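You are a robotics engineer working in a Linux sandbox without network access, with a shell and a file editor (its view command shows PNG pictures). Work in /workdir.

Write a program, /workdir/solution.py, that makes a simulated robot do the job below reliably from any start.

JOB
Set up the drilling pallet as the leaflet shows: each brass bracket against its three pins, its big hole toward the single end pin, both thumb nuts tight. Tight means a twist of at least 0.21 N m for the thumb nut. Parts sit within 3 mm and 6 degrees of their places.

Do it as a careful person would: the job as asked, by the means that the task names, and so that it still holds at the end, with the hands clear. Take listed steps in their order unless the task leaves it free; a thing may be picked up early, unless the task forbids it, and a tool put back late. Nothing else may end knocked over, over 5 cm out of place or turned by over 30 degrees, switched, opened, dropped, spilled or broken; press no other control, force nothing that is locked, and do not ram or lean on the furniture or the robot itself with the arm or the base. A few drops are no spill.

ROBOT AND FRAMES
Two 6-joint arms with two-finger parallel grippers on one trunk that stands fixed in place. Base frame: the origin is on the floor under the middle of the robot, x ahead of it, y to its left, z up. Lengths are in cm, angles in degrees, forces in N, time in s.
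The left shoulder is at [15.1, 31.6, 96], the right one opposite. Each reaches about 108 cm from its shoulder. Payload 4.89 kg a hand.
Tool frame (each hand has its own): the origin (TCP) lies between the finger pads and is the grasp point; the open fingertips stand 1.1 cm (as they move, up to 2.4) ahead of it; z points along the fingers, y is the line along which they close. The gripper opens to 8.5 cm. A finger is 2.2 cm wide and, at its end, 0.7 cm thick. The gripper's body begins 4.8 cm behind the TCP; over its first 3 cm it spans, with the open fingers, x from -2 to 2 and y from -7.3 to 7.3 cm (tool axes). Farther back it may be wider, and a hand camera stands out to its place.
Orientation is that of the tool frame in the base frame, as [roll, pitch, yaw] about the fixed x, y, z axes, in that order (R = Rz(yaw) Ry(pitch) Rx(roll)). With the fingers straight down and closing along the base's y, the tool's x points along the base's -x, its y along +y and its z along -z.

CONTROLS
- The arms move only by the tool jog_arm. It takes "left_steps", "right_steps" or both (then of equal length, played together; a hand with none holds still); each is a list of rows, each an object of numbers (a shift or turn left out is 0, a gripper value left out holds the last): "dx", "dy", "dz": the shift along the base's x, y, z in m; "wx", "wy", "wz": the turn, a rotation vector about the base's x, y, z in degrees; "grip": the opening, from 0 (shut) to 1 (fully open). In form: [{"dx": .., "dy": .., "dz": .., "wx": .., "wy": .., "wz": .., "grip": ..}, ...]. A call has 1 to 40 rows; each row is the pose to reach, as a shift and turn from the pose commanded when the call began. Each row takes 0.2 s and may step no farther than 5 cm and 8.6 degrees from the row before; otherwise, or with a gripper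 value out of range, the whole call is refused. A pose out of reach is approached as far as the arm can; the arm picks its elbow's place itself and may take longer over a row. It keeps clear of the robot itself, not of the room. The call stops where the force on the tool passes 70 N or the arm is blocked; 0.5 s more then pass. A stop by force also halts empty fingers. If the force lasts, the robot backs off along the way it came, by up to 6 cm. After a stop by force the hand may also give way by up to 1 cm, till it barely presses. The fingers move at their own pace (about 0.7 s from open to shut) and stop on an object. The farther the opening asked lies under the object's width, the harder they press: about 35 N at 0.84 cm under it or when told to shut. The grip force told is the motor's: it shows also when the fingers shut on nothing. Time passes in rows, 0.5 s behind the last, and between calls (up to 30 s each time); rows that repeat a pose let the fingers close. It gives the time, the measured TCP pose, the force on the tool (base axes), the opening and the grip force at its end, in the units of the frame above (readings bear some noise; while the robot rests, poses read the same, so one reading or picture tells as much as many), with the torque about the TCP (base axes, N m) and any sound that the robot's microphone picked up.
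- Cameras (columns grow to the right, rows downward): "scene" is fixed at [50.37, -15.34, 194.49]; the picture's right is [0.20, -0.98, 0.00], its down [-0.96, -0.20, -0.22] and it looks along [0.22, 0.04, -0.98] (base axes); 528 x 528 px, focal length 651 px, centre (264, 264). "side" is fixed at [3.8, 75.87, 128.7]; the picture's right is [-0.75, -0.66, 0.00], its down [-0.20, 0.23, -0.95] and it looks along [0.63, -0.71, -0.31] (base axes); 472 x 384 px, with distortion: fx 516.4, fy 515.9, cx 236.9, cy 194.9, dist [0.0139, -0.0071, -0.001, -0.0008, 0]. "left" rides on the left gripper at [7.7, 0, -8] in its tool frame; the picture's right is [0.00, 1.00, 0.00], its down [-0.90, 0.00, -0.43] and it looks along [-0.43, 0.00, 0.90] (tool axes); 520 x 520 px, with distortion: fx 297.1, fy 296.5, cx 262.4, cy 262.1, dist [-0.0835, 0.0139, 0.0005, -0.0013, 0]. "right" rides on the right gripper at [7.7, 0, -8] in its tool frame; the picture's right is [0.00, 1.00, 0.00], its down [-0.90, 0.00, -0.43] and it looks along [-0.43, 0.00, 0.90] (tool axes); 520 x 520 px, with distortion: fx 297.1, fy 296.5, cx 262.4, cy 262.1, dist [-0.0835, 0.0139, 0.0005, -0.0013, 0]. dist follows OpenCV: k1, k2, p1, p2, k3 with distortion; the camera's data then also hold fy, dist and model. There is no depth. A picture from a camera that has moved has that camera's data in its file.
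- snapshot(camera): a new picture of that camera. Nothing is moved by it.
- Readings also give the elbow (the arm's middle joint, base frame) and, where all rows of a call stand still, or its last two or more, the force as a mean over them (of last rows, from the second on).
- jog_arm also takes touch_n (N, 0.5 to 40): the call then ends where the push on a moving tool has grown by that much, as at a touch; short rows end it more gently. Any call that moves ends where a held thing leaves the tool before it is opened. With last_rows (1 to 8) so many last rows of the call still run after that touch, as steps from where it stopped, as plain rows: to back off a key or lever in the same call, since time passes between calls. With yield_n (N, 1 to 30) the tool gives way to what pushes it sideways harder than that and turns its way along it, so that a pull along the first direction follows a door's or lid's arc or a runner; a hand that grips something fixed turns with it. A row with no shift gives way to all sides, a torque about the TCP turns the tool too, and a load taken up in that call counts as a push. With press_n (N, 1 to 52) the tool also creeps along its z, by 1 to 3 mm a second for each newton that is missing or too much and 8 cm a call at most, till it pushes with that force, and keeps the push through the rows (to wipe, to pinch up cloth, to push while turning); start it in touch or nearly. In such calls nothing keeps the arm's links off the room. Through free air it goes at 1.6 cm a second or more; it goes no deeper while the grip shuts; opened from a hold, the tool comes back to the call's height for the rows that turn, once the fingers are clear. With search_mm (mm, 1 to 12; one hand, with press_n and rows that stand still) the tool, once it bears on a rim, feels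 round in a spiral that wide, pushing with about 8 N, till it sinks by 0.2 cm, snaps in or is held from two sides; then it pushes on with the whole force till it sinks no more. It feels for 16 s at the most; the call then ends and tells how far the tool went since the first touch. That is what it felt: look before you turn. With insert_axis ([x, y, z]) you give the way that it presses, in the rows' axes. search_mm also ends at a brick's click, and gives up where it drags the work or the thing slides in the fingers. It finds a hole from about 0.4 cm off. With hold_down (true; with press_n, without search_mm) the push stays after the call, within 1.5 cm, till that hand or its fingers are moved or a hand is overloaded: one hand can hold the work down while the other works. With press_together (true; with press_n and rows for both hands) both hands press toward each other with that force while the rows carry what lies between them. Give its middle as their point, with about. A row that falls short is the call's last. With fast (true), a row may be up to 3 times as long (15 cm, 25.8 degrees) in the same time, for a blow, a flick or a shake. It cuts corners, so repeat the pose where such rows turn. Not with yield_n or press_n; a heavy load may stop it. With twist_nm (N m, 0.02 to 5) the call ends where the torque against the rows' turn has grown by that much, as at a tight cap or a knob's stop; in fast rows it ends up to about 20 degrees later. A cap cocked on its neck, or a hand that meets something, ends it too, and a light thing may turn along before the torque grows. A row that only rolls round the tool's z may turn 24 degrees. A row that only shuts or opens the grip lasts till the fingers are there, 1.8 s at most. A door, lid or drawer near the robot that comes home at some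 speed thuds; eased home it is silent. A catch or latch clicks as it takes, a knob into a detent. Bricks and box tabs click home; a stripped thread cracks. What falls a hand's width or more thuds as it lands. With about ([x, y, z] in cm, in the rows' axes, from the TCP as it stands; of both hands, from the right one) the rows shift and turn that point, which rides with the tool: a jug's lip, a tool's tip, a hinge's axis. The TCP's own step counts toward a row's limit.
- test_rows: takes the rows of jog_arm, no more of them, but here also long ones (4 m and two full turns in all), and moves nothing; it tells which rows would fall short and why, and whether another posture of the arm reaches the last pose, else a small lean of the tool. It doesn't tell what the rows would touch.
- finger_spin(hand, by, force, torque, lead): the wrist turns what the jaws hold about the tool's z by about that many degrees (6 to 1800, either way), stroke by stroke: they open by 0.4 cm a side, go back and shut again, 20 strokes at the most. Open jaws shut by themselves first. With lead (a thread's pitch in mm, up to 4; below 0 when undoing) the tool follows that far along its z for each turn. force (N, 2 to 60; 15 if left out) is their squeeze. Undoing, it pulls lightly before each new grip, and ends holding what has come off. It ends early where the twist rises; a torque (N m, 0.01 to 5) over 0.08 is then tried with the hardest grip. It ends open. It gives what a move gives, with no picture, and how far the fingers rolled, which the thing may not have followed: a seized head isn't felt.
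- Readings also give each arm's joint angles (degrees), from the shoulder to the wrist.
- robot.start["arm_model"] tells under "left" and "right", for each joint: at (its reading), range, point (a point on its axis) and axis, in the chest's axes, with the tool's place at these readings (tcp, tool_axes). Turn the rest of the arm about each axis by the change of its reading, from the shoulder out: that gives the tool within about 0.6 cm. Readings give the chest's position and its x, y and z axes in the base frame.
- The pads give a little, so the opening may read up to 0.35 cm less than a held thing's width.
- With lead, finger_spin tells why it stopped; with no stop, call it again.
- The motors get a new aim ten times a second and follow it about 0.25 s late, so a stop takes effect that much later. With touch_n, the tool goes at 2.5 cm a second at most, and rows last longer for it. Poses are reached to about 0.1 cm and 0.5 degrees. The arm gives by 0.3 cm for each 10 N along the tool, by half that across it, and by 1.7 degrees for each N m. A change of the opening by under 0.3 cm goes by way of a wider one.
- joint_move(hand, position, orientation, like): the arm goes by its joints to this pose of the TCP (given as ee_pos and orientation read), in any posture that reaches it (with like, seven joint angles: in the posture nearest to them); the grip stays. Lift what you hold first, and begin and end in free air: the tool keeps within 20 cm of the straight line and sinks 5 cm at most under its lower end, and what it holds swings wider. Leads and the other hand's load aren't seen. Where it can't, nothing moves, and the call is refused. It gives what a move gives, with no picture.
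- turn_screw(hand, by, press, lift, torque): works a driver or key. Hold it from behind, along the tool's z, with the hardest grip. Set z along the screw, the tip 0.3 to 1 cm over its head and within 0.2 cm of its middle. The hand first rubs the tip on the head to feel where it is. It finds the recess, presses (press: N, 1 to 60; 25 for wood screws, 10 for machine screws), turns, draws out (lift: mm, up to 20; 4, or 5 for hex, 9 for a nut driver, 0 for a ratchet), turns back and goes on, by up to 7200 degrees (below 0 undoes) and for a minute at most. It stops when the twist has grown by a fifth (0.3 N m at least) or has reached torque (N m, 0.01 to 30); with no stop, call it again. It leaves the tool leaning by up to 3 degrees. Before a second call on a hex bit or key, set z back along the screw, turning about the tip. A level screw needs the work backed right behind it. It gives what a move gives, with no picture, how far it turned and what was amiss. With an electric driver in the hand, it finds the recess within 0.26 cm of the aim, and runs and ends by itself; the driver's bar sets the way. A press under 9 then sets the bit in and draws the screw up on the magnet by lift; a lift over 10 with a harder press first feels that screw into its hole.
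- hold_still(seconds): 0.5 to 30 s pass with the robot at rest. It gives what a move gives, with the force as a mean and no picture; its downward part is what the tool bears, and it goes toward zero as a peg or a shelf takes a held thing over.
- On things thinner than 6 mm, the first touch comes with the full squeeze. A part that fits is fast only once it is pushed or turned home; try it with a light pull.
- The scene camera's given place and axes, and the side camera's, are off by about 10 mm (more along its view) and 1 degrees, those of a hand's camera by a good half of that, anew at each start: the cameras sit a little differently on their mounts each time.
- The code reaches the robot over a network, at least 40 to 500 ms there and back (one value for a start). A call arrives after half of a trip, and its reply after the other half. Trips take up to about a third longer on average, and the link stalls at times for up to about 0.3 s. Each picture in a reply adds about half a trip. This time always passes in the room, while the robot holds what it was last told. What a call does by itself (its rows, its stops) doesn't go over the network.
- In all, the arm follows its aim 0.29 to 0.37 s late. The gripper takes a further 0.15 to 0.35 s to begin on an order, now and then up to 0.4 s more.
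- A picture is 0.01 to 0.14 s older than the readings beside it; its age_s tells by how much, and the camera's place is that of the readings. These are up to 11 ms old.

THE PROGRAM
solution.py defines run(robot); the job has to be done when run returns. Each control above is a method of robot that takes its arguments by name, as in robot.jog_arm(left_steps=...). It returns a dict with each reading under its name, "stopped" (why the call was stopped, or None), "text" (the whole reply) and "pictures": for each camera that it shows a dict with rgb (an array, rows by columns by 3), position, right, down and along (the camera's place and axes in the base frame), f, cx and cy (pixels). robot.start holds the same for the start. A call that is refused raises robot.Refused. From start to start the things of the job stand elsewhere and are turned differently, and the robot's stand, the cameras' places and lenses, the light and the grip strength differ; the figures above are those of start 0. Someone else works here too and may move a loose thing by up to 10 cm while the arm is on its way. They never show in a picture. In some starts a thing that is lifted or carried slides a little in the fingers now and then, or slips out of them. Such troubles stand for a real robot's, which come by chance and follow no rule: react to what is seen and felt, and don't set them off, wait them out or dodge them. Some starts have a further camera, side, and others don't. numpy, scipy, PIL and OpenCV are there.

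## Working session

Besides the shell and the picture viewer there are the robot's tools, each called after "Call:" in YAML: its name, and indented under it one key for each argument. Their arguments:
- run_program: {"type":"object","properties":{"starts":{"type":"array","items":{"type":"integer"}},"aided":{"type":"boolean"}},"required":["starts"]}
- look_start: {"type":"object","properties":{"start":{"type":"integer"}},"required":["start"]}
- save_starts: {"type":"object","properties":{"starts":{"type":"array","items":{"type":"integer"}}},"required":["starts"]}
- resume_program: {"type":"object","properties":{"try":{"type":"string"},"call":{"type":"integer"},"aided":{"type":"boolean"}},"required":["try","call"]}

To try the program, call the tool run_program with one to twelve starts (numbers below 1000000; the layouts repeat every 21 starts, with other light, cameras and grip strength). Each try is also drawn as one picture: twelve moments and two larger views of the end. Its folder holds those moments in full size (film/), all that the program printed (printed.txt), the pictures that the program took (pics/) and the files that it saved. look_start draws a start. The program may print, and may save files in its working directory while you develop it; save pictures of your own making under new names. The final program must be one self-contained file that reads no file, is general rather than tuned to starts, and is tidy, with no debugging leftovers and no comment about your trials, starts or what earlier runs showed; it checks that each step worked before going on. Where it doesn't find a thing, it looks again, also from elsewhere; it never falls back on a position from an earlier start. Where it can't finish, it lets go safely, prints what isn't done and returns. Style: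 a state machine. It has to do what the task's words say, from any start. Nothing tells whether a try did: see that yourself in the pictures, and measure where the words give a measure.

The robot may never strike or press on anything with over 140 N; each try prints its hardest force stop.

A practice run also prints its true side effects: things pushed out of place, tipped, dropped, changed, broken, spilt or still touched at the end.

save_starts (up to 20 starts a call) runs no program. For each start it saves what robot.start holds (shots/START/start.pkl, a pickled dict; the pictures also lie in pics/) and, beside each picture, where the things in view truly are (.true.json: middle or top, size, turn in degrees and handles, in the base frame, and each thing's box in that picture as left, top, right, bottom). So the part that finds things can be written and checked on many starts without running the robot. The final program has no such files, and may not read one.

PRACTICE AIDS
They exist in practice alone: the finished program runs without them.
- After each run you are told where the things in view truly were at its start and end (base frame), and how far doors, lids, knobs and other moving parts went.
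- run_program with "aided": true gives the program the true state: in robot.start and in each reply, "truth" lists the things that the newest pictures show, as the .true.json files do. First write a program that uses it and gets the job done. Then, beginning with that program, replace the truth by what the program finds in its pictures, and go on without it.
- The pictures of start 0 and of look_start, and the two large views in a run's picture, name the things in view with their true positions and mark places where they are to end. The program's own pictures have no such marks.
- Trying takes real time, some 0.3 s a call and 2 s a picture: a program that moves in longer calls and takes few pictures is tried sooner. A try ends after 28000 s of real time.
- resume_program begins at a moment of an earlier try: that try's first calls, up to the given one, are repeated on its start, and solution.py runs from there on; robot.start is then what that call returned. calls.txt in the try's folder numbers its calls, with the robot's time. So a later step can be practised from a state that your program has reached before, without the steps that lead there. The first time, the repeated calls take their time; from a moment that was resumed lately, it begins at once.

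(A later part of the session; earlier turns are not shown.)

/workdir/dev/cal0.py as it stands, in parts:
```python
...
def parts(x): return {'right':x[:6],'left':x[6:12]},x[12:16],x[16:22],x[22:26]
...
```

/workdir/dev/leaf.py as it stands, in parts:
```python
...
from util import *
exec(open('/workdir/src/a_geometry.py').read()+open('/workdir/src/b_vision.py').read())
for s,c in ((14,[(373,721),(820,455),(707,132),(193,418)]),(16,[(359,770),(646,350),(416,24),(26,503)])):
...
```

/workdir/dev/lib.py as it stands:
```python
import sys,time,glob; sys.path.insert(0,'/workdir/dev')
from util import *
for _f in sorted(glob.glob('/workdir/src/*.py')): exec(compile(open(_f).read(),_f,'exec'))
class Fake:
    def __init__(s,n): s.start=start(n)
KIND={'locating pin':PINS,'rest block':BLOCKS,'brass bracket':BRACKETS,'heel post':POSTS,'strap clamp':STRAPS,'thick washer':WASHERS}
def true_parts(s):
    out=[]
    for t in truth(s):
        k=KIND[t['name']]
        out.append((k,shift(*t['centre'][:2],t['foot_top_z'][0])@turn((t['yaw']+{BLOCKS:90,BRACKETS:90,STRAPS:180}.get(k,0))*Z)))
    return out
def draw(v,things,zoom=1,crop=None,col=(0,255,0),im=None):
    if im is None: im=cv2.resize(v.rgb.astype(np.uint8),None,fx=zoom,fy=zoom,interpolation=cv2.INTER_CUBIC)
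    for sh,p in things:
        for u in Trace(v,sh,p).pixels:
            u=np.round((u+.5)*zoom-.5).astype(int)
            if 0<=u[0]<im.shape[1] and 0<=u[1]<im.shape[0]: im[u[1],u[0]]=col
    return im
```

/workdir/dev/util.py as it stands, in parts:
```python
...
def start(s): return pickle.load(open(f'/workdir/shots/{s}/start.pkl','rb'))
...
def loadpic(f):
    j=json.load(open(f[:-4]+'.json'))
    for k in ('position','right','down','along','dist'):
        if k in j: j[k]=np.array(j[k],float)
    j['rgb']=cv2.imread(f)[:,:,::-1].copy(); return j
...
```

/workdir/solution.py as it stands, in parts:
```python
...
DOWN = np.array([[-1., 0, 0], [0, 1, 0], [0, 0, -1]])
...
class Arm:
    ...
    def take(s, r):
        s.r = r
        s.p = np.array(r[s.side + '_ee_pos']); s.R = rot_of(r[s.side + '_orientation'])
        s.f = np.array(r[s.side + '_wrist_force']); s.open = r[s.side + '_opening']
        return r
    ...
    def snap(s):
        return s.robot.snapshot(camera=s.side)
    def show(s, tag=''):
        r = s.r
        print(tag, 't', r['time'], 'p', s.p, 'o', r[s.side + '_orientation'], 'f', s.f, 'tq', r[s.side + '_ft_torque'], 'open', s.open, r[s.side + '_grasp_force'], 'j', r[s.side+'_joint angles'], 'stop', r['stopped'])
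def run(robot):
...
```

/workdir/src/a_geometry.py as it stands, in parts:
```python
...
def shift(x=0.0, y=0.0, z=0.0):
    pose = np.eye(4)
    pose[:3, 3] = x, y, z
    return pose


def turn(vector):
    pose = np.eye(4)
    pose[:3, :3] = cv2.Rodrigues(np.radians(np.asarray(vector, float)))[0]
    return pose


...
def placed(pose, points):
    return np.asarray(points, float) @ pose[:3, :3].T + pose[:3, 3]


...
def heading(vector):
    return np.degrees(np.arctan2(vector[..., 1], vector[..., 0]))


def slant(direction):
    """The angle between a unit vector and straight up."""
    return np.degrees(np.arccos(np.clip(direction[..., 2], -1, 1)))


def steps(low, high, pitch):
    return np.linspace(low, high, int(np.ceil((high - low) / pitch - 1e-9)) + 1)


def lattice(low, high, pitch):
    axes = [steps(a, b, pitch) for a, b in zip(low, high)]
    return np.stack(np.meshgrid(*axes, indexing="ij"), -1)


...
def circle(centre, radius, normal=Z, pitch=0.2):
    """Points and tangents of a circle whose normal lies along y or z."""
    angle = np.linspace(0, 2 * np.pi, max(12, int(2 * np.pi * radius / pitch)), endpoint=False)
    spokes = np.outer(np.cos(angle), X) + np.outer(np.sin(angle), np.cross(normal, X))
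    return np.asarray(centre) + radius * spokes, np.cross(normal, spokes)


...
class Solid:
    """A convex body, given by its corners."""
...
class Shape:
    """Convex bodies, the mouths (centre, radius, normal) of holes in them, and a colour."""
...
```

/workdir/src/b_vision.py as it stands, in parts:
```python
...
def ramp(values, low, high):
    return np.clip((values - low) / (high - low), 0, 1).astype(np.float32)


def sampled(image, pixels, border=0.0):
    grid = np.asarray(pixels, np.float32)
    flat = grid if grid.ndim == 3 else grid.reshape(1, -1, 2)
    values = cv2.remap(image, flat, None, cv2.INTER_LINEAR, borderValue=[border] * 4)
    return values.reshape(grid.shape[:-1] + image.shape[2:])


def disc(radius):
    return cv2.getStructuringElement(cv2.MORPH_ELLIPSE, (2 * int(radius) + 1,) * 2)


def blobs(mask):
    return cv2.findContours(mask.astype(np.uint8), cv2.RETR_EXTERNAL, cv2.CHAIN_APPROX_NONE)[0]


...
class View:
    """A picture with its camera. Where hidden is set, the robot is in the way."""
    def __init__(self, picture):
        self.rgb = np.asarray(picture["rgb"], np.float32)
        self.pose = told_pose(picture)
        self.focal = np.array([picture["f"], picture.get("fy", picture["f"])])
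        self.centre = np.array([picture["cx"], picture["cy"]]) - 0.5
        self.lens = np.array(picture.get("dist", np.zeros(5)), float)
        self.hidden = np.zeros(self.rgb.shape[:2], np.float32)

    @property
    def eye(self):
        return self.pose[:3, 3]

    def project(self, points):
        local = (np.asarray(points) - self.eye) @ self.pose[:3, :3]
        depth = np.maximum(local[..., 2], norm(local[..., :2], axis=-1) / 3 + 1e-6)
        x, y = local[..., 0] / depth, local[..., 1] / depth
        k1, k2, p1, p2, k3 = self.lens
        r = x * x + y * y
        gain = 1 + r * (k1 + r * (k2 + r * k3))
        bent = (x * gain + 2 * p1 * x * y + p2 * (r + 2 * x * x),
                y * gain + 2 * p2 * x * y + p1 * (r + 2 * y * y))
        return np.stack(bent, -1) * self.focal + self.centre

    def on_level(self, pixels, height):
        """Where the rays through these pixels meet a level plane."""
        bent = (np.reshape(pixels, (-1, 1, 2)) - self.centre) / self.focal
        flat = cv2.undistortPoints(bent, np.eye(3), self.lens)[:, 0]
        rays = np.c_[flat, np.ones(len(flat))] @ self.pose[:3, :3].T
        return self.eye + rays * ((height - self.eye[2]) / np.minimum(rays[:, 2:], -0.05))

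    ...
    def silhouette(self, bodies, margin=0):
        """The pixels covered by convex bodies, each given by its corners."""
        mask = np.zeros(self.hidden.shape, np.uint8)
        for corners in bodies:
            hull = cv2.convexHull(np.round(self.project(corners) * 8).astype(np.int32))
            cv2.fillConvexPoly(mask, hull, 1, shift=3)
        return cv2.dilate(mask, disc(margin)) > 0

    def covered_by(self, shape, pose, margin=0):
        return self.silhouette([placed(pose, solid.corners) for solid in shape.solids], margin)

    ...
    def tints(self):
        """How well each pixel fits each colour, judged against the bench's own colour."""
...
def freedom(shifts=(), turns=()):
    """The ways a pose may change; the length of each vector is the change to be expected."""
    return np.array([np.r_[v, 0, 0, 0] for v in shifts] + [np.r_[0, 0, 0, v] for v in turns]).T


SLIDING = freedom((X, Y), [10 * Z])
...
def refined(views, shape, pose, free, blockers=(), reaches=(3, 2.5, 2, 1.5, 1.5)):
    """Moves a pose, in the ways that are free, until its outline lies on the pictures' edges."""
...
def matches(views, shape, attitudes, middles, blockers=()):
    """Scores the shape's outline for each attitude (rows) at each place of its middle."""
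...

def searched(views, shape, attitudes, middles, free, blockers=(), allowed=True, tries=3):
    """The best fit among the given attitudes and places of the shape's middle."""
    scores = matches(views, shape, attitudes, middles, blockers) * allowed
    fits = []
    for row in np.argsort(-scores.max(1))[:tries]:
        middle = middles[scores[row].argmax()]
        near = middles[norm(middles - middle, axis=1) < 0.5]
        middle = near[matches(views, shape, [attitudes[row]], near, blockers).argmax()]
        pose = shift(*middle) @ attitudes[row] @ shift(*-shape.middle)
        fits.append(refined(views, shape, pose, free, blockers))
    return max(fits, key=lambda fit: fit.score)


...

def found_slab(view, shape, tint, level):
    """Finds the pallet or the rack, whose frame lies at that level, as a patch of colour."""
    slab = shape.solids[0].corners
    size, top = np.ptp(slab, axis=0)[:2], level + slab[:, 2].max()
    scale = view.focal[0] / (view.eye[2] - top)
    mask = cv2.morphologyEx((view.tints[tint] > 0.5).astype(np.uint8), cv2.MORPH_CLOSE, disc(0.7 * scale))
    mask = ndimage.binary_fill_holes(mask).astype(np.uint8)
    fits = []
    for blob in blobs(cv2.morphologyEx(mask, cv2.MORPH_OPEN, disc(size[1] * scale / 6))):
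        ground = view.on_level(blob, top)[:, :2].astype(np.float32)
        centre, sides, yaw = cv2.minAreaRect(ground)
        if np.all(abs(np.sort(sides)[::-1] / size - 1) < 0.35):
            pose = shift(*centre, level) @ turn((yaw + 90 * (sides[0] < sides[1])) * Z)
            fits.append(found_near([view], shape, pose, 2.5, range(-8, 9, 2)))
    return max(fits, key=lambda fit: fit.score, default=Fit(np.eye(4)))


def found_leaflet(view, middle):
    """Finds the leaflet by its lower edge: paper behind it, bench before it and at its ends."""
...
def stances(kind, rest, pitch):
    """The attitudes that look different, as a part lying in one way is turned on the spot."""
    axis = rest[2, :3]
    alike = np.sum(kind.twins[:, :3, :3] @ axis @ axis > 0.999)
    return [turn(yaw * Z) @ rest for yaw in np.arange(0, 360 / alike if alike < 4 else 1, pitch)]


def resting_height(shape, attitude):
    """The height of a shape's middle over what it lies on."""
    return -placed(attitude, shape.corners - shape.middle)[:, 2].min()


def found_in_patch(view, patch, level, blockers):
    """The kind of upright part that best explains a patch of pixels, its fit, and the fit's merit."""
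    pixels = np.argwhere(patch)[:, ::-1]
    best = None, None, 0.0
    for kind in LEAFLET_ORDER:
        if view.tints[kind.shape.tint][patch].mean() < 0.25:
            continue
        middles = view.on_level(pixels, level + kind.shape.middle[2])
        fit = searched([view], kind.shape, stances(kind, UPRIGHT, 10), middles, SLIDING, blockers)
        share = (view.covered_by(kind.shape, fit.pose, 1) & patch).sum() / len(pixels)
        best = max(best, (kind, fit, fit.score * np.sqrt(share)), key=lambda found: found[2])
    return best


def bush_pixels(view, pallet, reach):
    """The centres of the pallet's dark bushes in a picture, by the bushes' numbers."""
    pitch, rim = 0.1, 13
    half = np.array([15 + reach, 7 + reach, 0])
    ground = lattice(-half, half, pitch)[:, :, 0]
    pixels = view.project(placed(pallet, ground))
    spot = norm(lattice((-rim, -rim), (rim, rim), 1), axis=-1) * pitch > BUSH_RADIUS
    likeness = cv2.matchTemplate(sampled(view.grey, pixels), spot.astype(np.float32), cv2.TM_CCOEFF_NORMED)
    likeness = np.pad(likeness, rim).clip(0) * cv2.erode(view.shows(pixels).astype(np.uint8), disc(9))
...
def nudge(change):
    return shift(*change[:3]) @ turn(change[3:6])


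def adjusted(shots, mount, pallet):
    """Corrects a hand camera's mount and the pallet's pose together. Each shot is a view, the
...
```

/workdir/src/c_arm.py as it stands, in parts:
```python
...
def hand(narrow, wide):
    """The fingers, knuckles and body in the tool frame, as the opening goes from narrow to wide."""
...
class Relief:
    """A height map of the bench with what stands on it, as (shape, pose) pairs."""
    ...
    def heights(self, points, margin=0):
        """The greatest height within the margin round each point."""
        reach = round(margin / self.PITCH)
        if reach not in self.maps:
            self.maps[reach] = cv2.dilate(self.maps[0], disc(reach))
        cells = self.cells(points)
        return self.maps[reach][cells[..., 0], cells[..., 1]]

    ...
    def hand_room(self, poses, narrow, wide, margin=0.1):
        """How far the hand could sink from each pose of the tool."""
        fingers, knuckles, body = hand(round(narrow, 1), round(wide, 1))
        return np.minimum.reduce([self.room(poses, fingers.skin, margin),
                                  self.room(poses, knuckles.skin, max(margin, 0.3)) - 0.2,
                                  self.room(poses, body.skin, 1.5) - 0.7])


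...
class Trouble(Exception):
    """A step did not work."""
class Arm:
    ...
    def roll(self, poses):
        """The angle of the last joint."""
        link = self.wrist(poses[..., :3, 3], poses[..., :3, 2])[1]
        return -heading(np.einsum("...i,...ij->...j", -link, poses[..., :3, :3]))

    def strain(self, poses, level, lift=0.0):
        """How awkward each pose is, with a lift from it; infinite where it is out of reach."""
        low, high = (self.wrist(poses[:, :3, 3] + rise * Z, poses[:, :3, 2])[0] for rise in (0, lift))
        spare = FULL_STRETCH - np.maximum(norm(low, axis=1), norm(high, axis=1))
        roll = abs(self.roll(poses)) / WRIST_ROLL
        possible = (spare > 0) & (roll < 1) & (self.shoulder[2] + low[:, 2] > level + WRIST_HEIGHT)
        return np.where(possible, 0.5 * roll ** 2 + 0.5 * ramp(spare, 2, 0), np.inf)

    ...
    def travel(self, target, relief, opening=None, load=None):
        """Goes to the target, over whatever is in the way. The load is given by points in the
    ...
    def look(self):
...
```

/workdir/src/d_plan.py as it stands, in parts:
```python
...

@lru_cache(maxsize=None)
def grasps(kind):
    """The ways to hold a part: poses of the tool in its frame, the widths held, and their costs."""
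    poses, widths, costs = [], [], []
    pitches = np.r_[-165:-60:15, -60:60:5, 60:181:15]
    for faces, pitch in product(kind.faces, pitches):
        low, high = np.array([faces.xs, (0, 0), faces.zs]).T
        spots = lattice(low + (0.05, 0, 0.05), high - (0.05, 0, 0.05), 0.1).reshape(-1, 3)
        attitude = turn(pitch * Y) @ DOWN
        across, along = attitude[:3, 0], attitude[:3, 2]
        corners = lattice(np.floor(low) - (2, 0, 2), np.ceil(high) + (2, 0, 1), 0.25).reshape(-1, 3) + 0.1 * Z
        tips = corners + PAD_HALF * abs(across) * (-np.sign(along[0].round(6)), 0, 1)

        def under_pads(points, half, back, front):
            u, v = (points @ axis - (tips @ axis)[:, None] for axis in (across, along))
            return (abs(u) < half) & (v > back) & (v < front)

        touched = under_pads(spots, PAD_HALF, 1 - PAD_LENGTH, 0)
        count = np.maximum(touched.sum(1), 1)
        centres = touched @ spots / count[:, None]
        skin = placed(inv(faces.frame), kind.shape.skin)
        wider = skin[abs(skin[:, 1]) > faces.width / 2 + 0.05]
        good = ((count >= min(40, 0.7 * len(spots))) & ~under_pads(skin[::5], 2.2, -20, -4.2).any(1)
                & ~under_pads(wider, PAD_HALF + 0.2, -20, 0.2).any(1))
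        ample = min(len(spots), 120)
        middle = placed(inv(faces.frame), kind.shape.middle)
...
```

View /workdir/v/a.png

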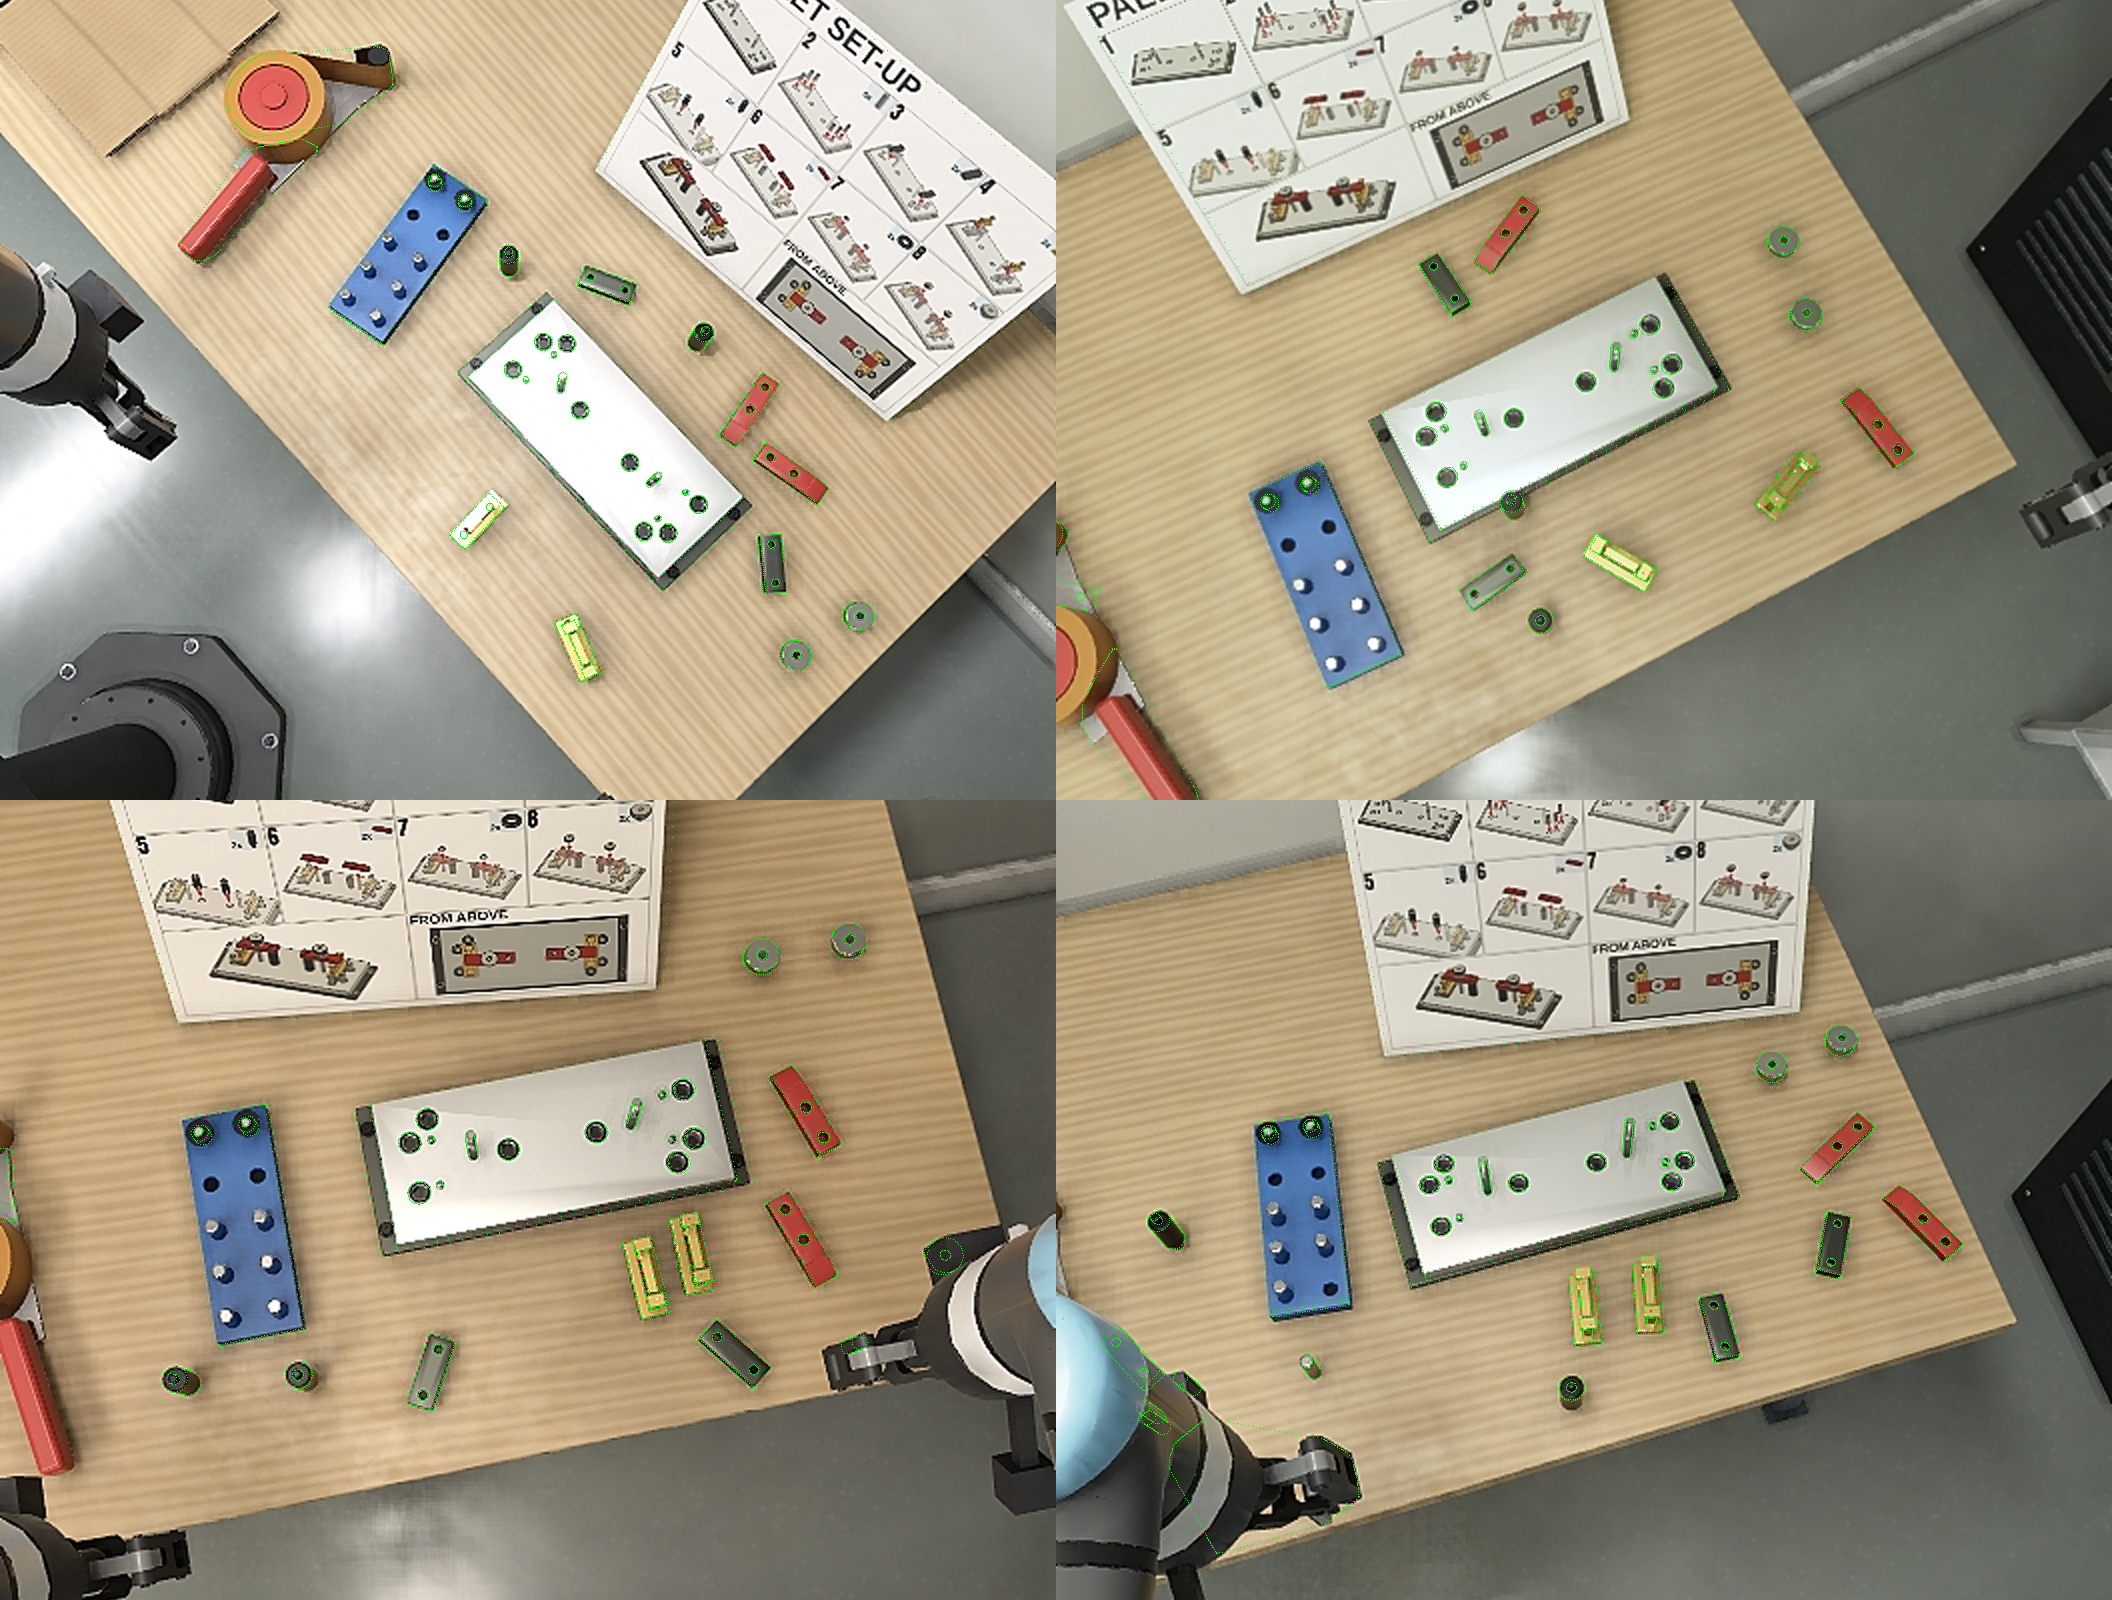

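```bash
cd /workdir && python3 - <<'E'
s=open('/workdir/src/b_vision.py').read()
s=s.replace('''        self.hidden = np.zeros(self.rgb.shape[:2], np.float32)

''','''        self.hidden = np.zeros(self.rgb.shape[:2], np.float32)
        self.picture, self.smaller = picture, {}

    def reduced(self, factor):
        """The same view with fewer pixels."""
        if factor <= 1:
            return self
        if factor not in self.smaller:
            view = self.smaller[factor] = View(self.picture)
            view.rgb, view.hidden = (cv2.resize(image, None, None, 1 / factor, 1 / factor, cv2.INTER_AREA)
                                     for image in (self.rgb, self.hidden))
            view.focal, view.centre = self.focal / factor, (self.centre + 0.5) / factor - 0.5
        self.smaller[factor].pose = self.pose
        return self.smaller[factor]

''')
a=s.index('def searched(');b=s.index('def found_slab(')
s=s[:a]+'''def search_pitch(shape):
    """The size of a pixel, in cm, that will do to find a shape."""
    return min(shape.radius / 24, 0.2)


def searched(views, shape, attitudes, middles, free, blockers=(), tries=3):
    """The best fits, in order, among the given attitudes and places of the shape's middle."""
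    coarse = [view.reduced(round(view.scale(middles[0]) * search_pitch(shape))) for view in views]
    scores = matches(coarse, shape, attitudes, middles, blockers)
    fits = []
    for row in np.argsort(-scores.max(1))[:tries]:
        middle = middles[scores[row].argmax()]
        near = middles[norm(middles - middle, axis=1) < 0.5]
        middle = near[matches(coarse, shape, [attitudes[row]], near, blockers).argmax()]
        pose = shift(*middle) @ attitudes[row] @ shift(*-shape.middle)
        pose = refined(coarse, shape, pose, free, blockers, (2.5, 2, 1.5)).pose
        fits.append(refined(views, shape, pose, free, blockers))
    return sorted(fits, key=lambda fit: -fit.score)


def attitude_of(pose):
    return shift(*-pose[:3, 3]) @ pose


def found_near(views, shape, pose, reach, yaws=(0,), blockers=()):
    """The best fit of a shape that may have slid by reach, and turned by one of the yaws."""
    offsets = lattice((-reach, -reach, 0), (reach, reach, 0), search_pitch(shape)).reshape(-1, 3)
    attitudes = [turn(yaw * Z) @ attitude_of(pose) for yaw in yaws]
    return searched(views, shape, attitudes, placed(pose, shape.middle) + offsets, SLIDING, blockers)[0]


'''+s[b:]
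a=s.index('def found_in_patch(');b=s.index('def bush_pixels(')
s=s[:a]+s[b:]
open('/workdir/src/b_vision.py','w').write(s)

s=open('/workdir/src/d_plan.py').read()
s=s.rstrip('\n')+'''


@lru_cache(maxsize=None)
def view_attitudes():
    leans = [shift()] + [turn(lean * turn(way * Z)[:3, 0]) for lean in range(10, 51, 10) for way in range(0, 360, 20)]
    return np.array([lean @ turn(yaw * Z) @ DOWN for lean in leans for yaw in range(0, 360, 20)])


def viewpoint(arm, relief, spot, distance, wish):
    """The cost and the pose of the tool at which its camera best looks at a spot. The wish
    gives costs for poses of the tool and for directions from the spot to the camera."""
    poses = shift(*spot) @ view_attitudes() @ shift(*-placed(arm.mount, distance * Z))
    toward = -(poses @ arm.mount)[:, :3, 2]
    sight = spot + toward[:, None] * steps(2.5, distance, 0.5)[:, None]
    costs = (arm.strain(poses, relief.level) + (slant(-poses[:, :3, 2]) / 60) ** 2 + wish(poses, toward)
             + abs(arm.roll(poses) - arm.roll(arm.pose)) / 400
             + 3 * (relief.heights(sight, 0.6) > sight[..., 2]).any(1))
    costs[slant(toward) > 55] = np.inf
    costs[np.isfinite(costs)] += np.where(
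        relief.hand_room(poses[np.isfinite(costs)], 0, FULL_OPENING, 1.5) > 2, 0, np.inf)
    return costs.min(), poses[costs.argmin()]


'''
open('/workdir/src/d_plan.py','w').write(s)
E
cat > src/e_bench.py <<'E'
# ---------------------------------------------------------------- what is known of the bench

CLUTTER_HEIGHT = 9


@dataclass(eq=False)
class Part:
    kind: Kind
    pose: np.ndarray
    racked: bool = False

    @property
    def middle(self):
        return placed(self.pose, self.kind.shape.middle)


@dataclass(eq=False)
class Seat:
    kind: Kind
    place: np.ndarray  # in the pallet's frame
    filled: bool = False


@dataclass(eq=False)
class Spot:
    """Something not yet recognised, between an eye and an outline on the bench."""
    eye: np.ndarray
    outline: np.ndarray
    looks: int = 0

    def at(self, height):
        return self.eye + (self.outline - self.eye) * (height - self.eye[2]) / (self.outline[0, 2] - self.eye[2])

    def places(self, height, pitch):
        outline = self.at(height)
        margin = np.array([0.7, 0.7, 0])
        return lattice(outline.min(0) - margin, outline.max(0) + margin, pitch)[:, :, 0].reshape(-1, 3)

    def as_clutter(self, level):
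        return Shape("grey", [Solid(np.vstack([self.at(level), self.at(level + CLUTTER_HEIGHT)]))]), shift()


class Bench:
    def __init__(self, pallet):
        self.pallet = pallet
        self.rack = self.leaflet = self.outline = None
        self.rack_known = False
        self.parts, self.clutter, self.spots = [], [], []
        self.seats = [Seat(kind, turn(station * Z) @ place)
                      for kind in LEAFLET_ORDER for station in (0, 180) for place in kind.seats]

    @property
    def level(self):
        return self.pallet[2, 3] - PALLET_HEIGHT

    def things(self, without=None):
        """The shapes and poses of all known things."""
        things = [(PALLET, self.pallet), (RACK, self.rack), (PEGS, self.rack), (LEAFLET, self.leaflet)]
        things += [(seat.kind.shape, self.pallet @ seat.place)
                   for seat in self.seats if seat.filled and seat is not without]
        things += [(part.kind.shape, part.pose) for part in self.parts if part is not without]
        return [(shape, pose) for shape, pose in things if pose is not None]

    def around(self, spot, without=None):
        """The things that may hide something at this spot."""
        return [(shape, pose) for shape, pose in self.things(without)
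                if norm((placed(pose, shape.middle) - spot)[:2]) < shape.radius + 6]

    def relief(self, without=None):
        unknown = [spot.as_clutter(self.level) for spot in self.spots if spot is not without]
        return Relief(self.pallet[:3, 3], self.level, self.things(without) + self.clutter + unknown)

    def missing(self, kind):
        """How many parts of a kind are still needed but not known to lie anywhere."""
        return (sum(seat.kind is kind and not seat.filled for seat in self.seats)
                - sum(part.kind is kind for part in self.parts))

    def sockets(self):
        """The kinds and poses of the parts that the rack can hold."""
        return ([(PINS, self.rack @ shift(x, y, 0.4)) for x, y in RACK_HOLES]
                + [(WASHERS, self.rack @ shift(x, y, 2.6)) for x, y in RACK_PEGS])

    def find_rack(self, view):
        fit = found_slab(view, RACK, "blue", self.level)
        if fit.score < 0.3:
            raise Trouble("the rack is not to be seen")
        ways = [fit.pose, fit.pose @ turn(180 * Z)]
        if self.rack is None:
            rings = np.vstack([circle((x, y, 3.0), 0.8)[0] for x, y in RACK_PEGS])
            self.rack = min(ways, key=lambda way: sampled(view.grey, view.project(placed(way, rings))).mean())
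        pose = min(ways, key=lambda way: norm((way - self.rack)[:3, 0]))
        if not self.rack_known or apart(RACK, pose, self.rack) > 1.0:
            self.rack, self.rack_known = pose, False
            self.parts = [part for part in self.parts if not part.racked]

    def read_rack(self, views):
        """Notes, from close views, where the rack stands and what it holds."""
        fit = found_near(views, RACK, self.rack, 1.5, range(-4, 5, 2))
        if fit.score < 0.4:
            raise Trouble("the rack is not where it was seen")
        self.rack, self.rack_known = fit.pose, True
        for kind, pose in self.sockets():
            fit = refined(views, kind.shape, pose, 0.05 * SLIDING, self.around(pose[:3, 3]))
            trace("socket", kind.name, fit)
            if fit.score > 0.4:
                self.parts.append(Part(kind, fit.pose, racked=True))

    def survey(self, view):
        """Brings the loose things up to date from a picture of the whole bench."""
        middle = self.pallet[:3, 3] - PALLET_HEIGHT * Z
        scale = view.scale(middle)
        self.leaflet = found_leaflet(view, middle)
        self.find_rack(view)
        odd = view.tints["bench"] < 0.5
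        wood = cv2.morphologyEx((~odd).astype(np.uint8), cv2.MORPH_OPEN, disc(0.6 * scale))
        edge = view.on_level(cv2.convexHull(max(blobs(wood), key=cv2.contourArea)), self.level)
        self.outline = edge[:, :2].astype(np.float32)
        self.parts = [part for part in self.parts
                      if part.racked or odd[view.covered_by(part.kind.shape, part.pose)].mean() > 0.5]
        odd &= ndimage.binary_erosion(view.silhouette([edge]), disc(3))
        for shape, pose in self.things() + [(kind.shape, pose) for kind, pose in self.sockets()]:
            odd &= ~view.covered_by(shape, pose, (1.2 if shape is LEAFLET else 0.5) * scale)
        odd = ndimage.binary_opening(odd, np.ones((3, 3)))
        self.clutter, self.spots = [], []
        cluttered = np.zeros_like(odd)
        for blob in sorted(blobs(ndimage.binary_dilation(odd)), key=cv2.contourArea, reverse=True):
            spot = Spot(view.eye, view.on_level(cv2.convexHull(blob), self.level))
            length = max(cv2.minAreaRect(spot.outline[:, :2].astype(np.float32))[1])
            if length > 19 or norm(spot.outline.mean(0) - middle) > 47 or cluttered[tuple(blob.T[::-1])].any():
                self.clutter.append(spot.as_clutter(self.level))
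                cluttered |= view.silhouette([spot.outline], 0.6 * scale)
            elif cv2.contourArea(blob) > 0.8 * scale ** 2:
                self.spots.append(spot)

    def guesses(self, spot, views, kinds, tumbled):
        """The parts that may lie at a spot, as (kind, fit) with the best first."""
        blockers = self.around(spot.outline.mean(0))
        found = []
        for kind in kinds:
            for rest in kind.rests if tumbled else [UPRIGHT]:
                middles = spot.places(self.level + resting_height(kind.shape, rest), search_pitch(kind.shape))
                fits = searched(views, kind.shape, stances(kind, rest, 10), middles, SLIDING, blockers)
                found += [(kind, fit) for fit in fits]
        return sorted(found, key=lambda guess: -guess[1].score)


def apart(shape, pose, other):
    """The farthest that a point of a shape lies from where it would be in the other pose."""
    return norm(placed(pose, shape.corners) - placed(other, shape.corners), axis=1).max()


E
cat > src/f_job.py <<'E'
# ---------------------------------------------------------------- the job

USUAL_BENCH_HEIGHT = 75
HOVER = 6.0


class Job:
    """Each state is a method that does one step, checks it, and returns the next state."""

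    def __init__(self, robot):
        self.robot = robot
        self.arms = [Arm(robot, "right"), Arm(robot, "left")]
        self.arm = self.arms[0]
        self.bench = self.scene_pose = None
        self.views = []

    # ---- helpers

    def overview(self):
        view = View(self.robot.snapshot(camera="scene")["pictures"]["scene"])
        if self.scene_pose is not None:
            view.pose = self.scene_pose
        return view

    def park(self, arm):
        if norm((arm.pose - arm.home)[:3, 3]) > 1:
            relief = self.bench.relief() if self.bench else Relief(arm.home[:3, 3], USUAL_BENCH_HEIGHT, [])
            arm.travel(arm.home, relief)

    def use(self, arm):
        """Makes way for an arm to work."""
        for other in self.arms:
            if other is not arm:
                self.park(other)
        self.arm = arm
        if not arm.calibrated:
            self.calibrate(arm)

    def calibrate(self, arm):
        """Looks at the pallet's bushes from several sides, to learn how the hand's camera sits
        and where the pallet is."""
        bench, shots = self.bench, []
        relief, pallet = bench.relief(), bench.pallet

        def wish(poses, toward):
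            if not shots:
                return slant(toward) / 30
            gaps = [norm((poses - tool)[:, :3, :3] * (1, 0, 2.5), axis=(1, 2)) for _, tool, _ in shots]
            return -1.5 * np.min(gaps, axis=0) + ramp(slant(toward), 40, 55)

        for distance in (36, 26, 26, 26, 26):
            arm.travel(viewpoint(arm, relief, pallet[:3, 3], distance, wish)[1], relief, FULL_OPENING)
            view = arm.look()
            bushes = bush_pixels(view, pallet, 2.5 if shots else 7)
            if len(bushes) >= (1 if shots else 4):
                shots.append((view, arm.pose, bushes))
                arm.mount, pallet, _ = adjusted(shots, arm.mount, pallet)
        shots = [(view, tool, bush_pixels(view, pallet, 1) or bushes) for view, tool, bushes in shots]
        if len(shots) < 4:
            raise Trouble("the pallet's bushes are not to be seen")
        arm.mount, pallet, error = adjusted(shots, arm.mount, pallet)
        trace("calibrated", arm.side, [len(s[2]) for s in shots], error, pallet)
        if error > 0.5:
            raise Trouble("the views of the pallet disagree")
        if any(other.calibrated for other in self.arms):
            arm.bias = (bench.pallet - pallet)[:3, 3]
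        else:
            bench.pallet = pallet
        for view, tool, _ in shots:
            view.pose = shift(*arm.bias) @ tool @ arm.mount
            self.views.append(view)
        arm.calibrated = True

    def look_at(self, spot, distance, wish, without=None):
        """Takes a close view of a spot with the hand that is best placed for it."""
        relief = self.bench.relief(without)
        choices = {arm: viewpoint(arm, relief, spot, distance, wish) for arm in self.arms}
        arm = min(self.arms, key=lambda arm: choices[arm][0] + (arm is not self.arm))
        if np.isinf(choices[arm][0]):
            return None
        self.use(arm)
        arm.travel(choices[arm][1], self.bench.relief(), FULL_OPENING)
        self.views.append(arm.look())
        return self.views[-1]

    # ---- states

    def find_pallet(self):
        for arm in self.arms:
            self.park(arm)
        view = self.overview()
        fit = found_slab(view, PALLET, "white", USUAL_BENCH_HEIGHT + PALLET_HEIGHT)
        if fit.score < 0.3:
            raise Trouble("the pallet is not to be seen")
        self.bench = Bench(fit.pose)
        self.bench.survey(view)
        for arm in self.arms:
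            self.use(arm)
        view.pose = self.scene_pose = aligned(view, fit.pose, self.bench.pallet)
        self.bench.rack = None
        self.bench.survey(view)
        return None


def run(robot):
    job = Job(robot)
    state = job.find_pallet
    while state:
        state = state()
E
python3 - <<'E'
s=open('/workdir/src/b_vision.py').read()
s=s.rstrip('\n')+'''


def aligned(view, seeming, pallet):
    """Corrects a fixed camera's pose, from where the pallet seems to be and where it is."""
    seeming = refined([view], PALLET, seeming, freedom((X, Y, 2 * Z), (X, Y, Z))).pose
    told, pixels = view.pose, view.project(placed(seeming, PALLET.corners))

    def errors(change):
        view.pose = told @ nudge(change)
        return np.r_[0.5 * change, (view.project(placed(pallet, PALLET.corners)) - pixels).ravel()]

    return told @ nudge(least_squares(errors, np.zeros(6)).x)


'''
open('/workdir/src/b_vision.py','w').write(s)
E
cat > dev/hook.py <<'E'


# ======== development hook (not part of the final program)
import pickle as _pk, time as _time, zlib as _zl, base64 as _b64, io as _io, traceback as _tb
np.set_printoptions(suppress=True, linewidth=200, precision=2)
_LOG = open("log.txt", "w"); _G = dict(n=0, t=0, truth=None, views=[], job=None)
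def _fmt(a):
    if isinstance(a, Fit): return f"<{_fmt(a.pose)} e{a.edges:.2f} h{a.holes:.2f} c{a.colour:.2f} v{a.seen:.2f} S{a.score:.2f}>"
    if isinstance(a, np.ndarray) and a.shape == (4, 4): return f"({a[0,3]:.2f},{a[1,3]:.2f},{a[2,3]:.2f} y{heading(a[:3,0]):.1f} t{slant(a[:3,2]):.1f})"
    if isinstance(a, (float, np.floating)): return f"{a:.2f}"
    if isinstance(a, Kind): return a.name
    if isinstance(a, (list, tuple)): return "[" + " ".join(map(_fmt, a)) + "]"
    return str(a)
def trace(*a):
    print(f"{_G['n']:3d} {_G['t']:.0f}s", *map(_fmt, a), file=_LOG, flush=True)
class _P(_pk.Pickler):
    def persistent_id(s, o):
        if isinstance(o, _Spy): return "robot"
        if isinstance(o, (Kind, Shape)):
            for k, v in globals().items():
                if v is o: return k
        if isinstance(o, type) and globals().get(o.__name__) is o: return o.__name__
class _U(_pk.Unpickler):
    def persistent_load(s, k): return _G["robot"] if k == "robot" else globals()[k]
class _Spy:
    def __init__(s, r): s._r = r; s.start = r.start; s.Refused = r.Refused
    def __getattr__(s, name):
        def call(**kw):
            r = getattr(s._r, name)(**kw); _G["n"] += 1; _G["t"] = r.get("time", _G["t"])
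            if "truth" in r: _G["truth"] = r["truth"]
            if name == "snapshot": trace("  .snap", kw["camera"])
            else:
                side = kw.get("hand") or ("left" if "left_steps" in kw else "right")
                trace("  ." + name[:4], side[0], len(kw.get(side + "_steps", ())), {k: v for k, v in kw.items() if "steps" not in k} or "", r[side + "_ee_pos"], "F", r[side + "_wrist_force"], "T", r[side + "_ft_torque"], "o", r[side + "_opening"], r["stopped"] or "", r["text"][:r["text"].find("time:")] + r["text"][-300:] if name != "jog_arm" else "")
            return r
        return call
_look = Arm.look
def _look2(self):
    v = _look(self); _G["views"].append(dict(n=_G["n"], side=self.side, pose=v.pose, tool=self.pose, opening=self.opening, truth=_G["truth"], view=v)); return v
Arm.look = _look2
def _state(job):
    d = dict(job.__dict__); d["views"] = []
    for k, v in d.items():
        if isinstance(v, (View, Relief)) or callable(v) and k != "robot": d[k] = None
    f = _io.BytesIO(); _P(f).dump(d); return f.getvalue()
_STATES = {}
def _wrap(name):
    f = getattr(Job, name)
    def g(self):
        _G["job"] = self; _STATES[_G["n"], name] = _state(self); t = _time.process_time()
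        trace("==", name)
        try: return f(self)
        except Trouble as e: trace("!! TROUBLE", e); raise
        finally:
            if _time.process_time() - t > 5: trace("   cpu", _time.process_time() - t)
    g.__name__ = name
    setattr(Job, name, g)
_names = list(Job.__dict__)
for _n in _names[_names.index("find_pallet"):]:
    if callable(Job.__dict__[_n]) and Job.__dict__[_n].__code__.co_argcount == 1: _wrap(_n)
_run = run; _RESUME = None
def run(robot):
    robot = _G["robot"] = _Spy(robot)
    if _RESUME:
        _G["n"], name, blob = _RESUME
        def first(self):
            self.__dict__.update(_U(_io.BytesIO(_zl.decompress(_b64.b64decode(blob)))).load())
            for a in self.arms: a.reply = robot.start
            return getattr(self, name)
        Job.find_pallet = first
    try: _run(robot)
    except Exception: trace(_tb.format_exc()); raise
    finally:
        _STATES[_G["n"], "end"] = _state(_G["job"])
        for v in _G["views"]: v["pose"] = v.pop("view").pose
        _pk.dump(dict(views=_G["views"], states=_STATES), open("dump.pkl", "wb"))
        print("calls", _G["n"], "time", _G["t"], "cpu", round(_time.process_time()))
E
cat > dev/build.py <<'E'
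"""build.py [final] | [extra.py ...] [resume RUN CALL [STATE]]"""
import sys,glob,re,pickle,zlib,base64
a=sys.argv[1:]
src=''.join(open(f).read() for f in sorted(glob.glob('/workdir/src/*.py')))
if a==['final']:
    src=re.sub(r'^ *trace\(.*\n','',src,flags=re.M)
else:
    src+=open('/workdir/dev/hook.py').read()
    for f in a:
        if f.endswith('.py'): src+=open(f).read()
    if 'resume' in a:
        r=a[a.index('resume')+1:]
        d=glob.glob(f'/workdir/runs/{int(r[0]):03d}_*')[0];S=pickle.load(open(d+'/dump.pkl','rb'))['states']
        k=[k for k in S if k[0]==int(r[1])][0];print(d,k)
        src+=f"\n_RESUME=({k[0]},{(r[2] if r[2:] else k[1])!r},{base64.b64encode(zlib.compress(S[k]))!r})\n"
open('/workdir/solution.py','w').write(src)
E
sed -i 's/\btrace = Trace/outline = Trace/; s/\btrace\./outline./g' src/b_vision.py
cat >> dev/lib.py <<'E'
import io as _io
_h=open('/workdir/dev/hook.py').read()
exec(_h[_h.index('def _fmt'):_h.index('def trace')])
def trace(*a): print(*map(_fmt,a))
class _U(pickle.Unpickler):
    def persistent_load(s,k): return None if k=='robot' else globals()[k]
class Run:
    def __init__(s,n):
        s.dir=glob.glob(f'/workdir/runs/{n:03d}_*')[0];s.start=int(s.dir.split('start')[1]);d=pickle.load(open(s.dir+'/dump.pkl','rb'))
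        s.info={v['n']:v for v in d['views']};s.states=d['states']
    def job(s,n=None,name=None):
        k=[k for k in s.states if n in(None,k[0]) and name in(None,k[1])][-1]
        j=Job.__new__(Job);j.__dict__.update(_U(_io.BytesIO(s.states[k])).load());return j
    def view(s,n):
        v=View(loadpic(glob.glob(f'{s.dir}/pics/{n:03d}_*.png')[0]))
        if n in s.info:
            i=s.info[n];v.pose=i['pose'];f,k,b=hand(*[round(i['opening'],1)]*2)
            v.hidden[:]=v.silhouette([placed(i['tool'],x.corners) for x in f.solids+k.solids+b.solids[:1]],3)
        else: v.pose=s.job().scene_pose
        return v
    def scenes(s): return [int(os.path.basename(f).split('_')[0]) for f in sorted(glob.glob(s.dir+'/pics/*scene.png'))][1:]
E
python3 dev/build.py && python3 -c "import ast;ast.parse(open('/workdir/solution.py').read())" && cd dev && cat > t.py <<'E'
from lib import *
for s in (0,7,13):
    j=Job(Fake(s));v=View(start(s)['pictures']['scene']);f=found_slab(v,PALLET,'white',77.2);trace(f)
    b=Bench(f.pose);b.survey(v);t=time.time();r=b.relief();print(len(b.spots),len(b.clutter),time.time()-t)
    for a in j.arms:
        trace(*viewpoint(a,r,b.pallet[:3,3],36,lambda p,t:slant(t)/30),time.time()-t)
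    trace(v.pose,aligned(v,f.pose,shift(1,1,-1)@f.pose))
E
python3 t.py
```

```text
<(88.46,-11.55,77.20 y90.2 t0.0) e0.67 h0.74 c0.86 v1.00 S0.67>
10 4 0.03046584129333496
0.70 (87.08,-12.72,102.85 y100.6 t160.0) 0.23
1.01 (82.62,-11.15,102.22 y21.5 t150.0) 0.29
(50.37,-15.34,194.49 y-78.4 t167.2) (49.98,-14.75,194.56 y-78.4 t166.7)
<(91.22,-11.29,77.20 y90.1 t0.0) e0.92 h0.99 c0.96 v1.00 S0.92>
9 3 0.024943113327026367
0.79 (87.28,-13.35,102.53 y121.6 t160.0) 0.21
1.07 (88.04,-6.53,102.33 y-81.5 t150.0) 0.26
(64.10,-0.68,177.14 y-117.6 t167.4) (65.65,0.29,175.65 y-117.6 t167.6)
<(81.36,-9.63,77.20 y90.8 t0.0) e0.63 h0.69 c0.86 v1.00 S0.63>
14 1 0.022750139236450195
0.56 (77.80,-10.09,102.66 y-160.2 t170.0) 0.21
0.81 (79.87,-8.51,102.86 y-100.6 t160.0) 0.29
(54.59,-2.38,181.52 y-100.6 t170.8) (53.37,-0.20,182.01 y-100.7 t169.8)
```

Call:
run_program:
  starts: [3,7,13,20]
  aided: true

```text
start 3: the simulator could not run this start; take another

start 7: the simulator could not run this start; take another

start 13: the simulator could not run this start; take another

start 20: the simulator could not run this start; take another
```

```bash
cd /workdir; ls runs runs/008*/ runs/008*/pics; cat runs/008*/log.txt | cut -c1-200; grep -h -e calibrated -e TROUBLE runs/0{09,10,11}*/log.txt
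```

```text
runs:
003_start2
004_start0
005_start15
006_start15
007_start15ls: cannot access 'runs/008*/': No such file or directory
ls: cannot access 'runs/008*/pics': No such file or directory
cat: 'runs/008*/log.txt': No such file or directory
grep: runs/009*/log.txt: No such file or directory
grep: runs/010*/log.txt: No such file or directory
grep: runs/011*/log.txt: No such file or directory
```

Call:
run_program:
  starts: [15]
  aided: true

```text
start 15: the program ran to its end; ended at 68 s after 24 calls; force stops 0; side effects: none; picture: runs/009_start15/film.png
truly, at the start (base frame, cm): locating pin middle [79.5, 4.2, 76.3], turned -94.0 degrees; locating pin middle [83.3, 3.9, 76.3], turned -94.0 degrees; locating pin middle [87.1, 3.6, 76.3], turned -94.0 degrees; heel post middle [72.4, -17.5, 77.1], turned -152.0 degrees; rest block middle [71.6, 11.5, 74.6], turned -87.0 degrees; brass bracket middle [65.2, -20.3, 75.8], turned -123.0 degrees; strap clamp middle [76.8, -51.8, 74.6], turned -41.0 degrees; thick washer middle [95.6, 3.0, 76.8], turned -94.0 degrees; locating pin middle [79.2, 0.2, 76.3], turned -94.0 degrees; locating pin middle [83.0, -0.1, 76.3], turned -94.0 degrees; locating pin middle [86.8, -0.4, 76.3], turned -94.0 degrees; heel post middle [66.9, -10.1, 77.1], turned 0.0 degrees; rest block middle [66.6, 4.6, 74.6], turned -109.0 degrees; brass bracket middle [68.1, -30.1, 75.8], turned -57.0 degrees; strap clamp middle [72.5, -37.8, 74.6], turned -35.0 degrees; thick washer middle [95.3, -1.0, 76.8], turned -94.0 degrees
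truly, at the end (base frame, cm): locating pin middle [79.5, 4.2, 76.3], turned -94.0 degrees; locating pin middle [83.3, 3.9, 76.3], turned -94.0 degrees; locating pin middle [87.1, 3.6, 76.3], turned -94.0 degrees; heel post middle [72.4, -17.5, 77.1], turned -152.0 degrees; rest block middle [71.6, 11.5, 74.6], turned -87.0 degrees; brass bracket middle [65.2, -20.3, 75.8], turned -123.0 degrees; strap clamp middle [76.8, -51.8, 74.6], turned -41.0 degrees; thick washer middle [95.6, 3.0, 76.8], turned -94.0 degrees; locating pin middle [79.2, 0.2, 76.3], turned -94.0 degrees; locating pin middle [83.0, -0.1, 76.3], turned -94.0 degrees; locating pin middle [86.8, -0.4, 76.3], turned -94.0 degrees; heel post middle [66.9, -10.1, 77.1], turned 0.0 degrees; rest block middle [66.6, 4.6, 74.6], turned -109.0 degrees; brass bracket middle [68.1, -30.1, 75.8], turned -57.0 degrees; strap clamp middle [72.5, -37.8, 74.6], turned -35.0 degrees; thick washer middle [95.3, -1.0, 76.8], turned -94.0 degrees
calls 24 time 67.3 cpu 6
```

```bash
cd /workdir; ls runs; df -h . | tail -1; free -m; wc solution.py
```

```text
003_start2
004_start0
005_start15
006_start15
007_start15
009_start15
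/dev/vda        252G  1.8G   80G   3% /
               total        used        free      shared  buff/cache   available
Mem:            3984         292        3704          13         207        3692
Swap:              0           0           0
 1408  7822 65529 solution.py
```

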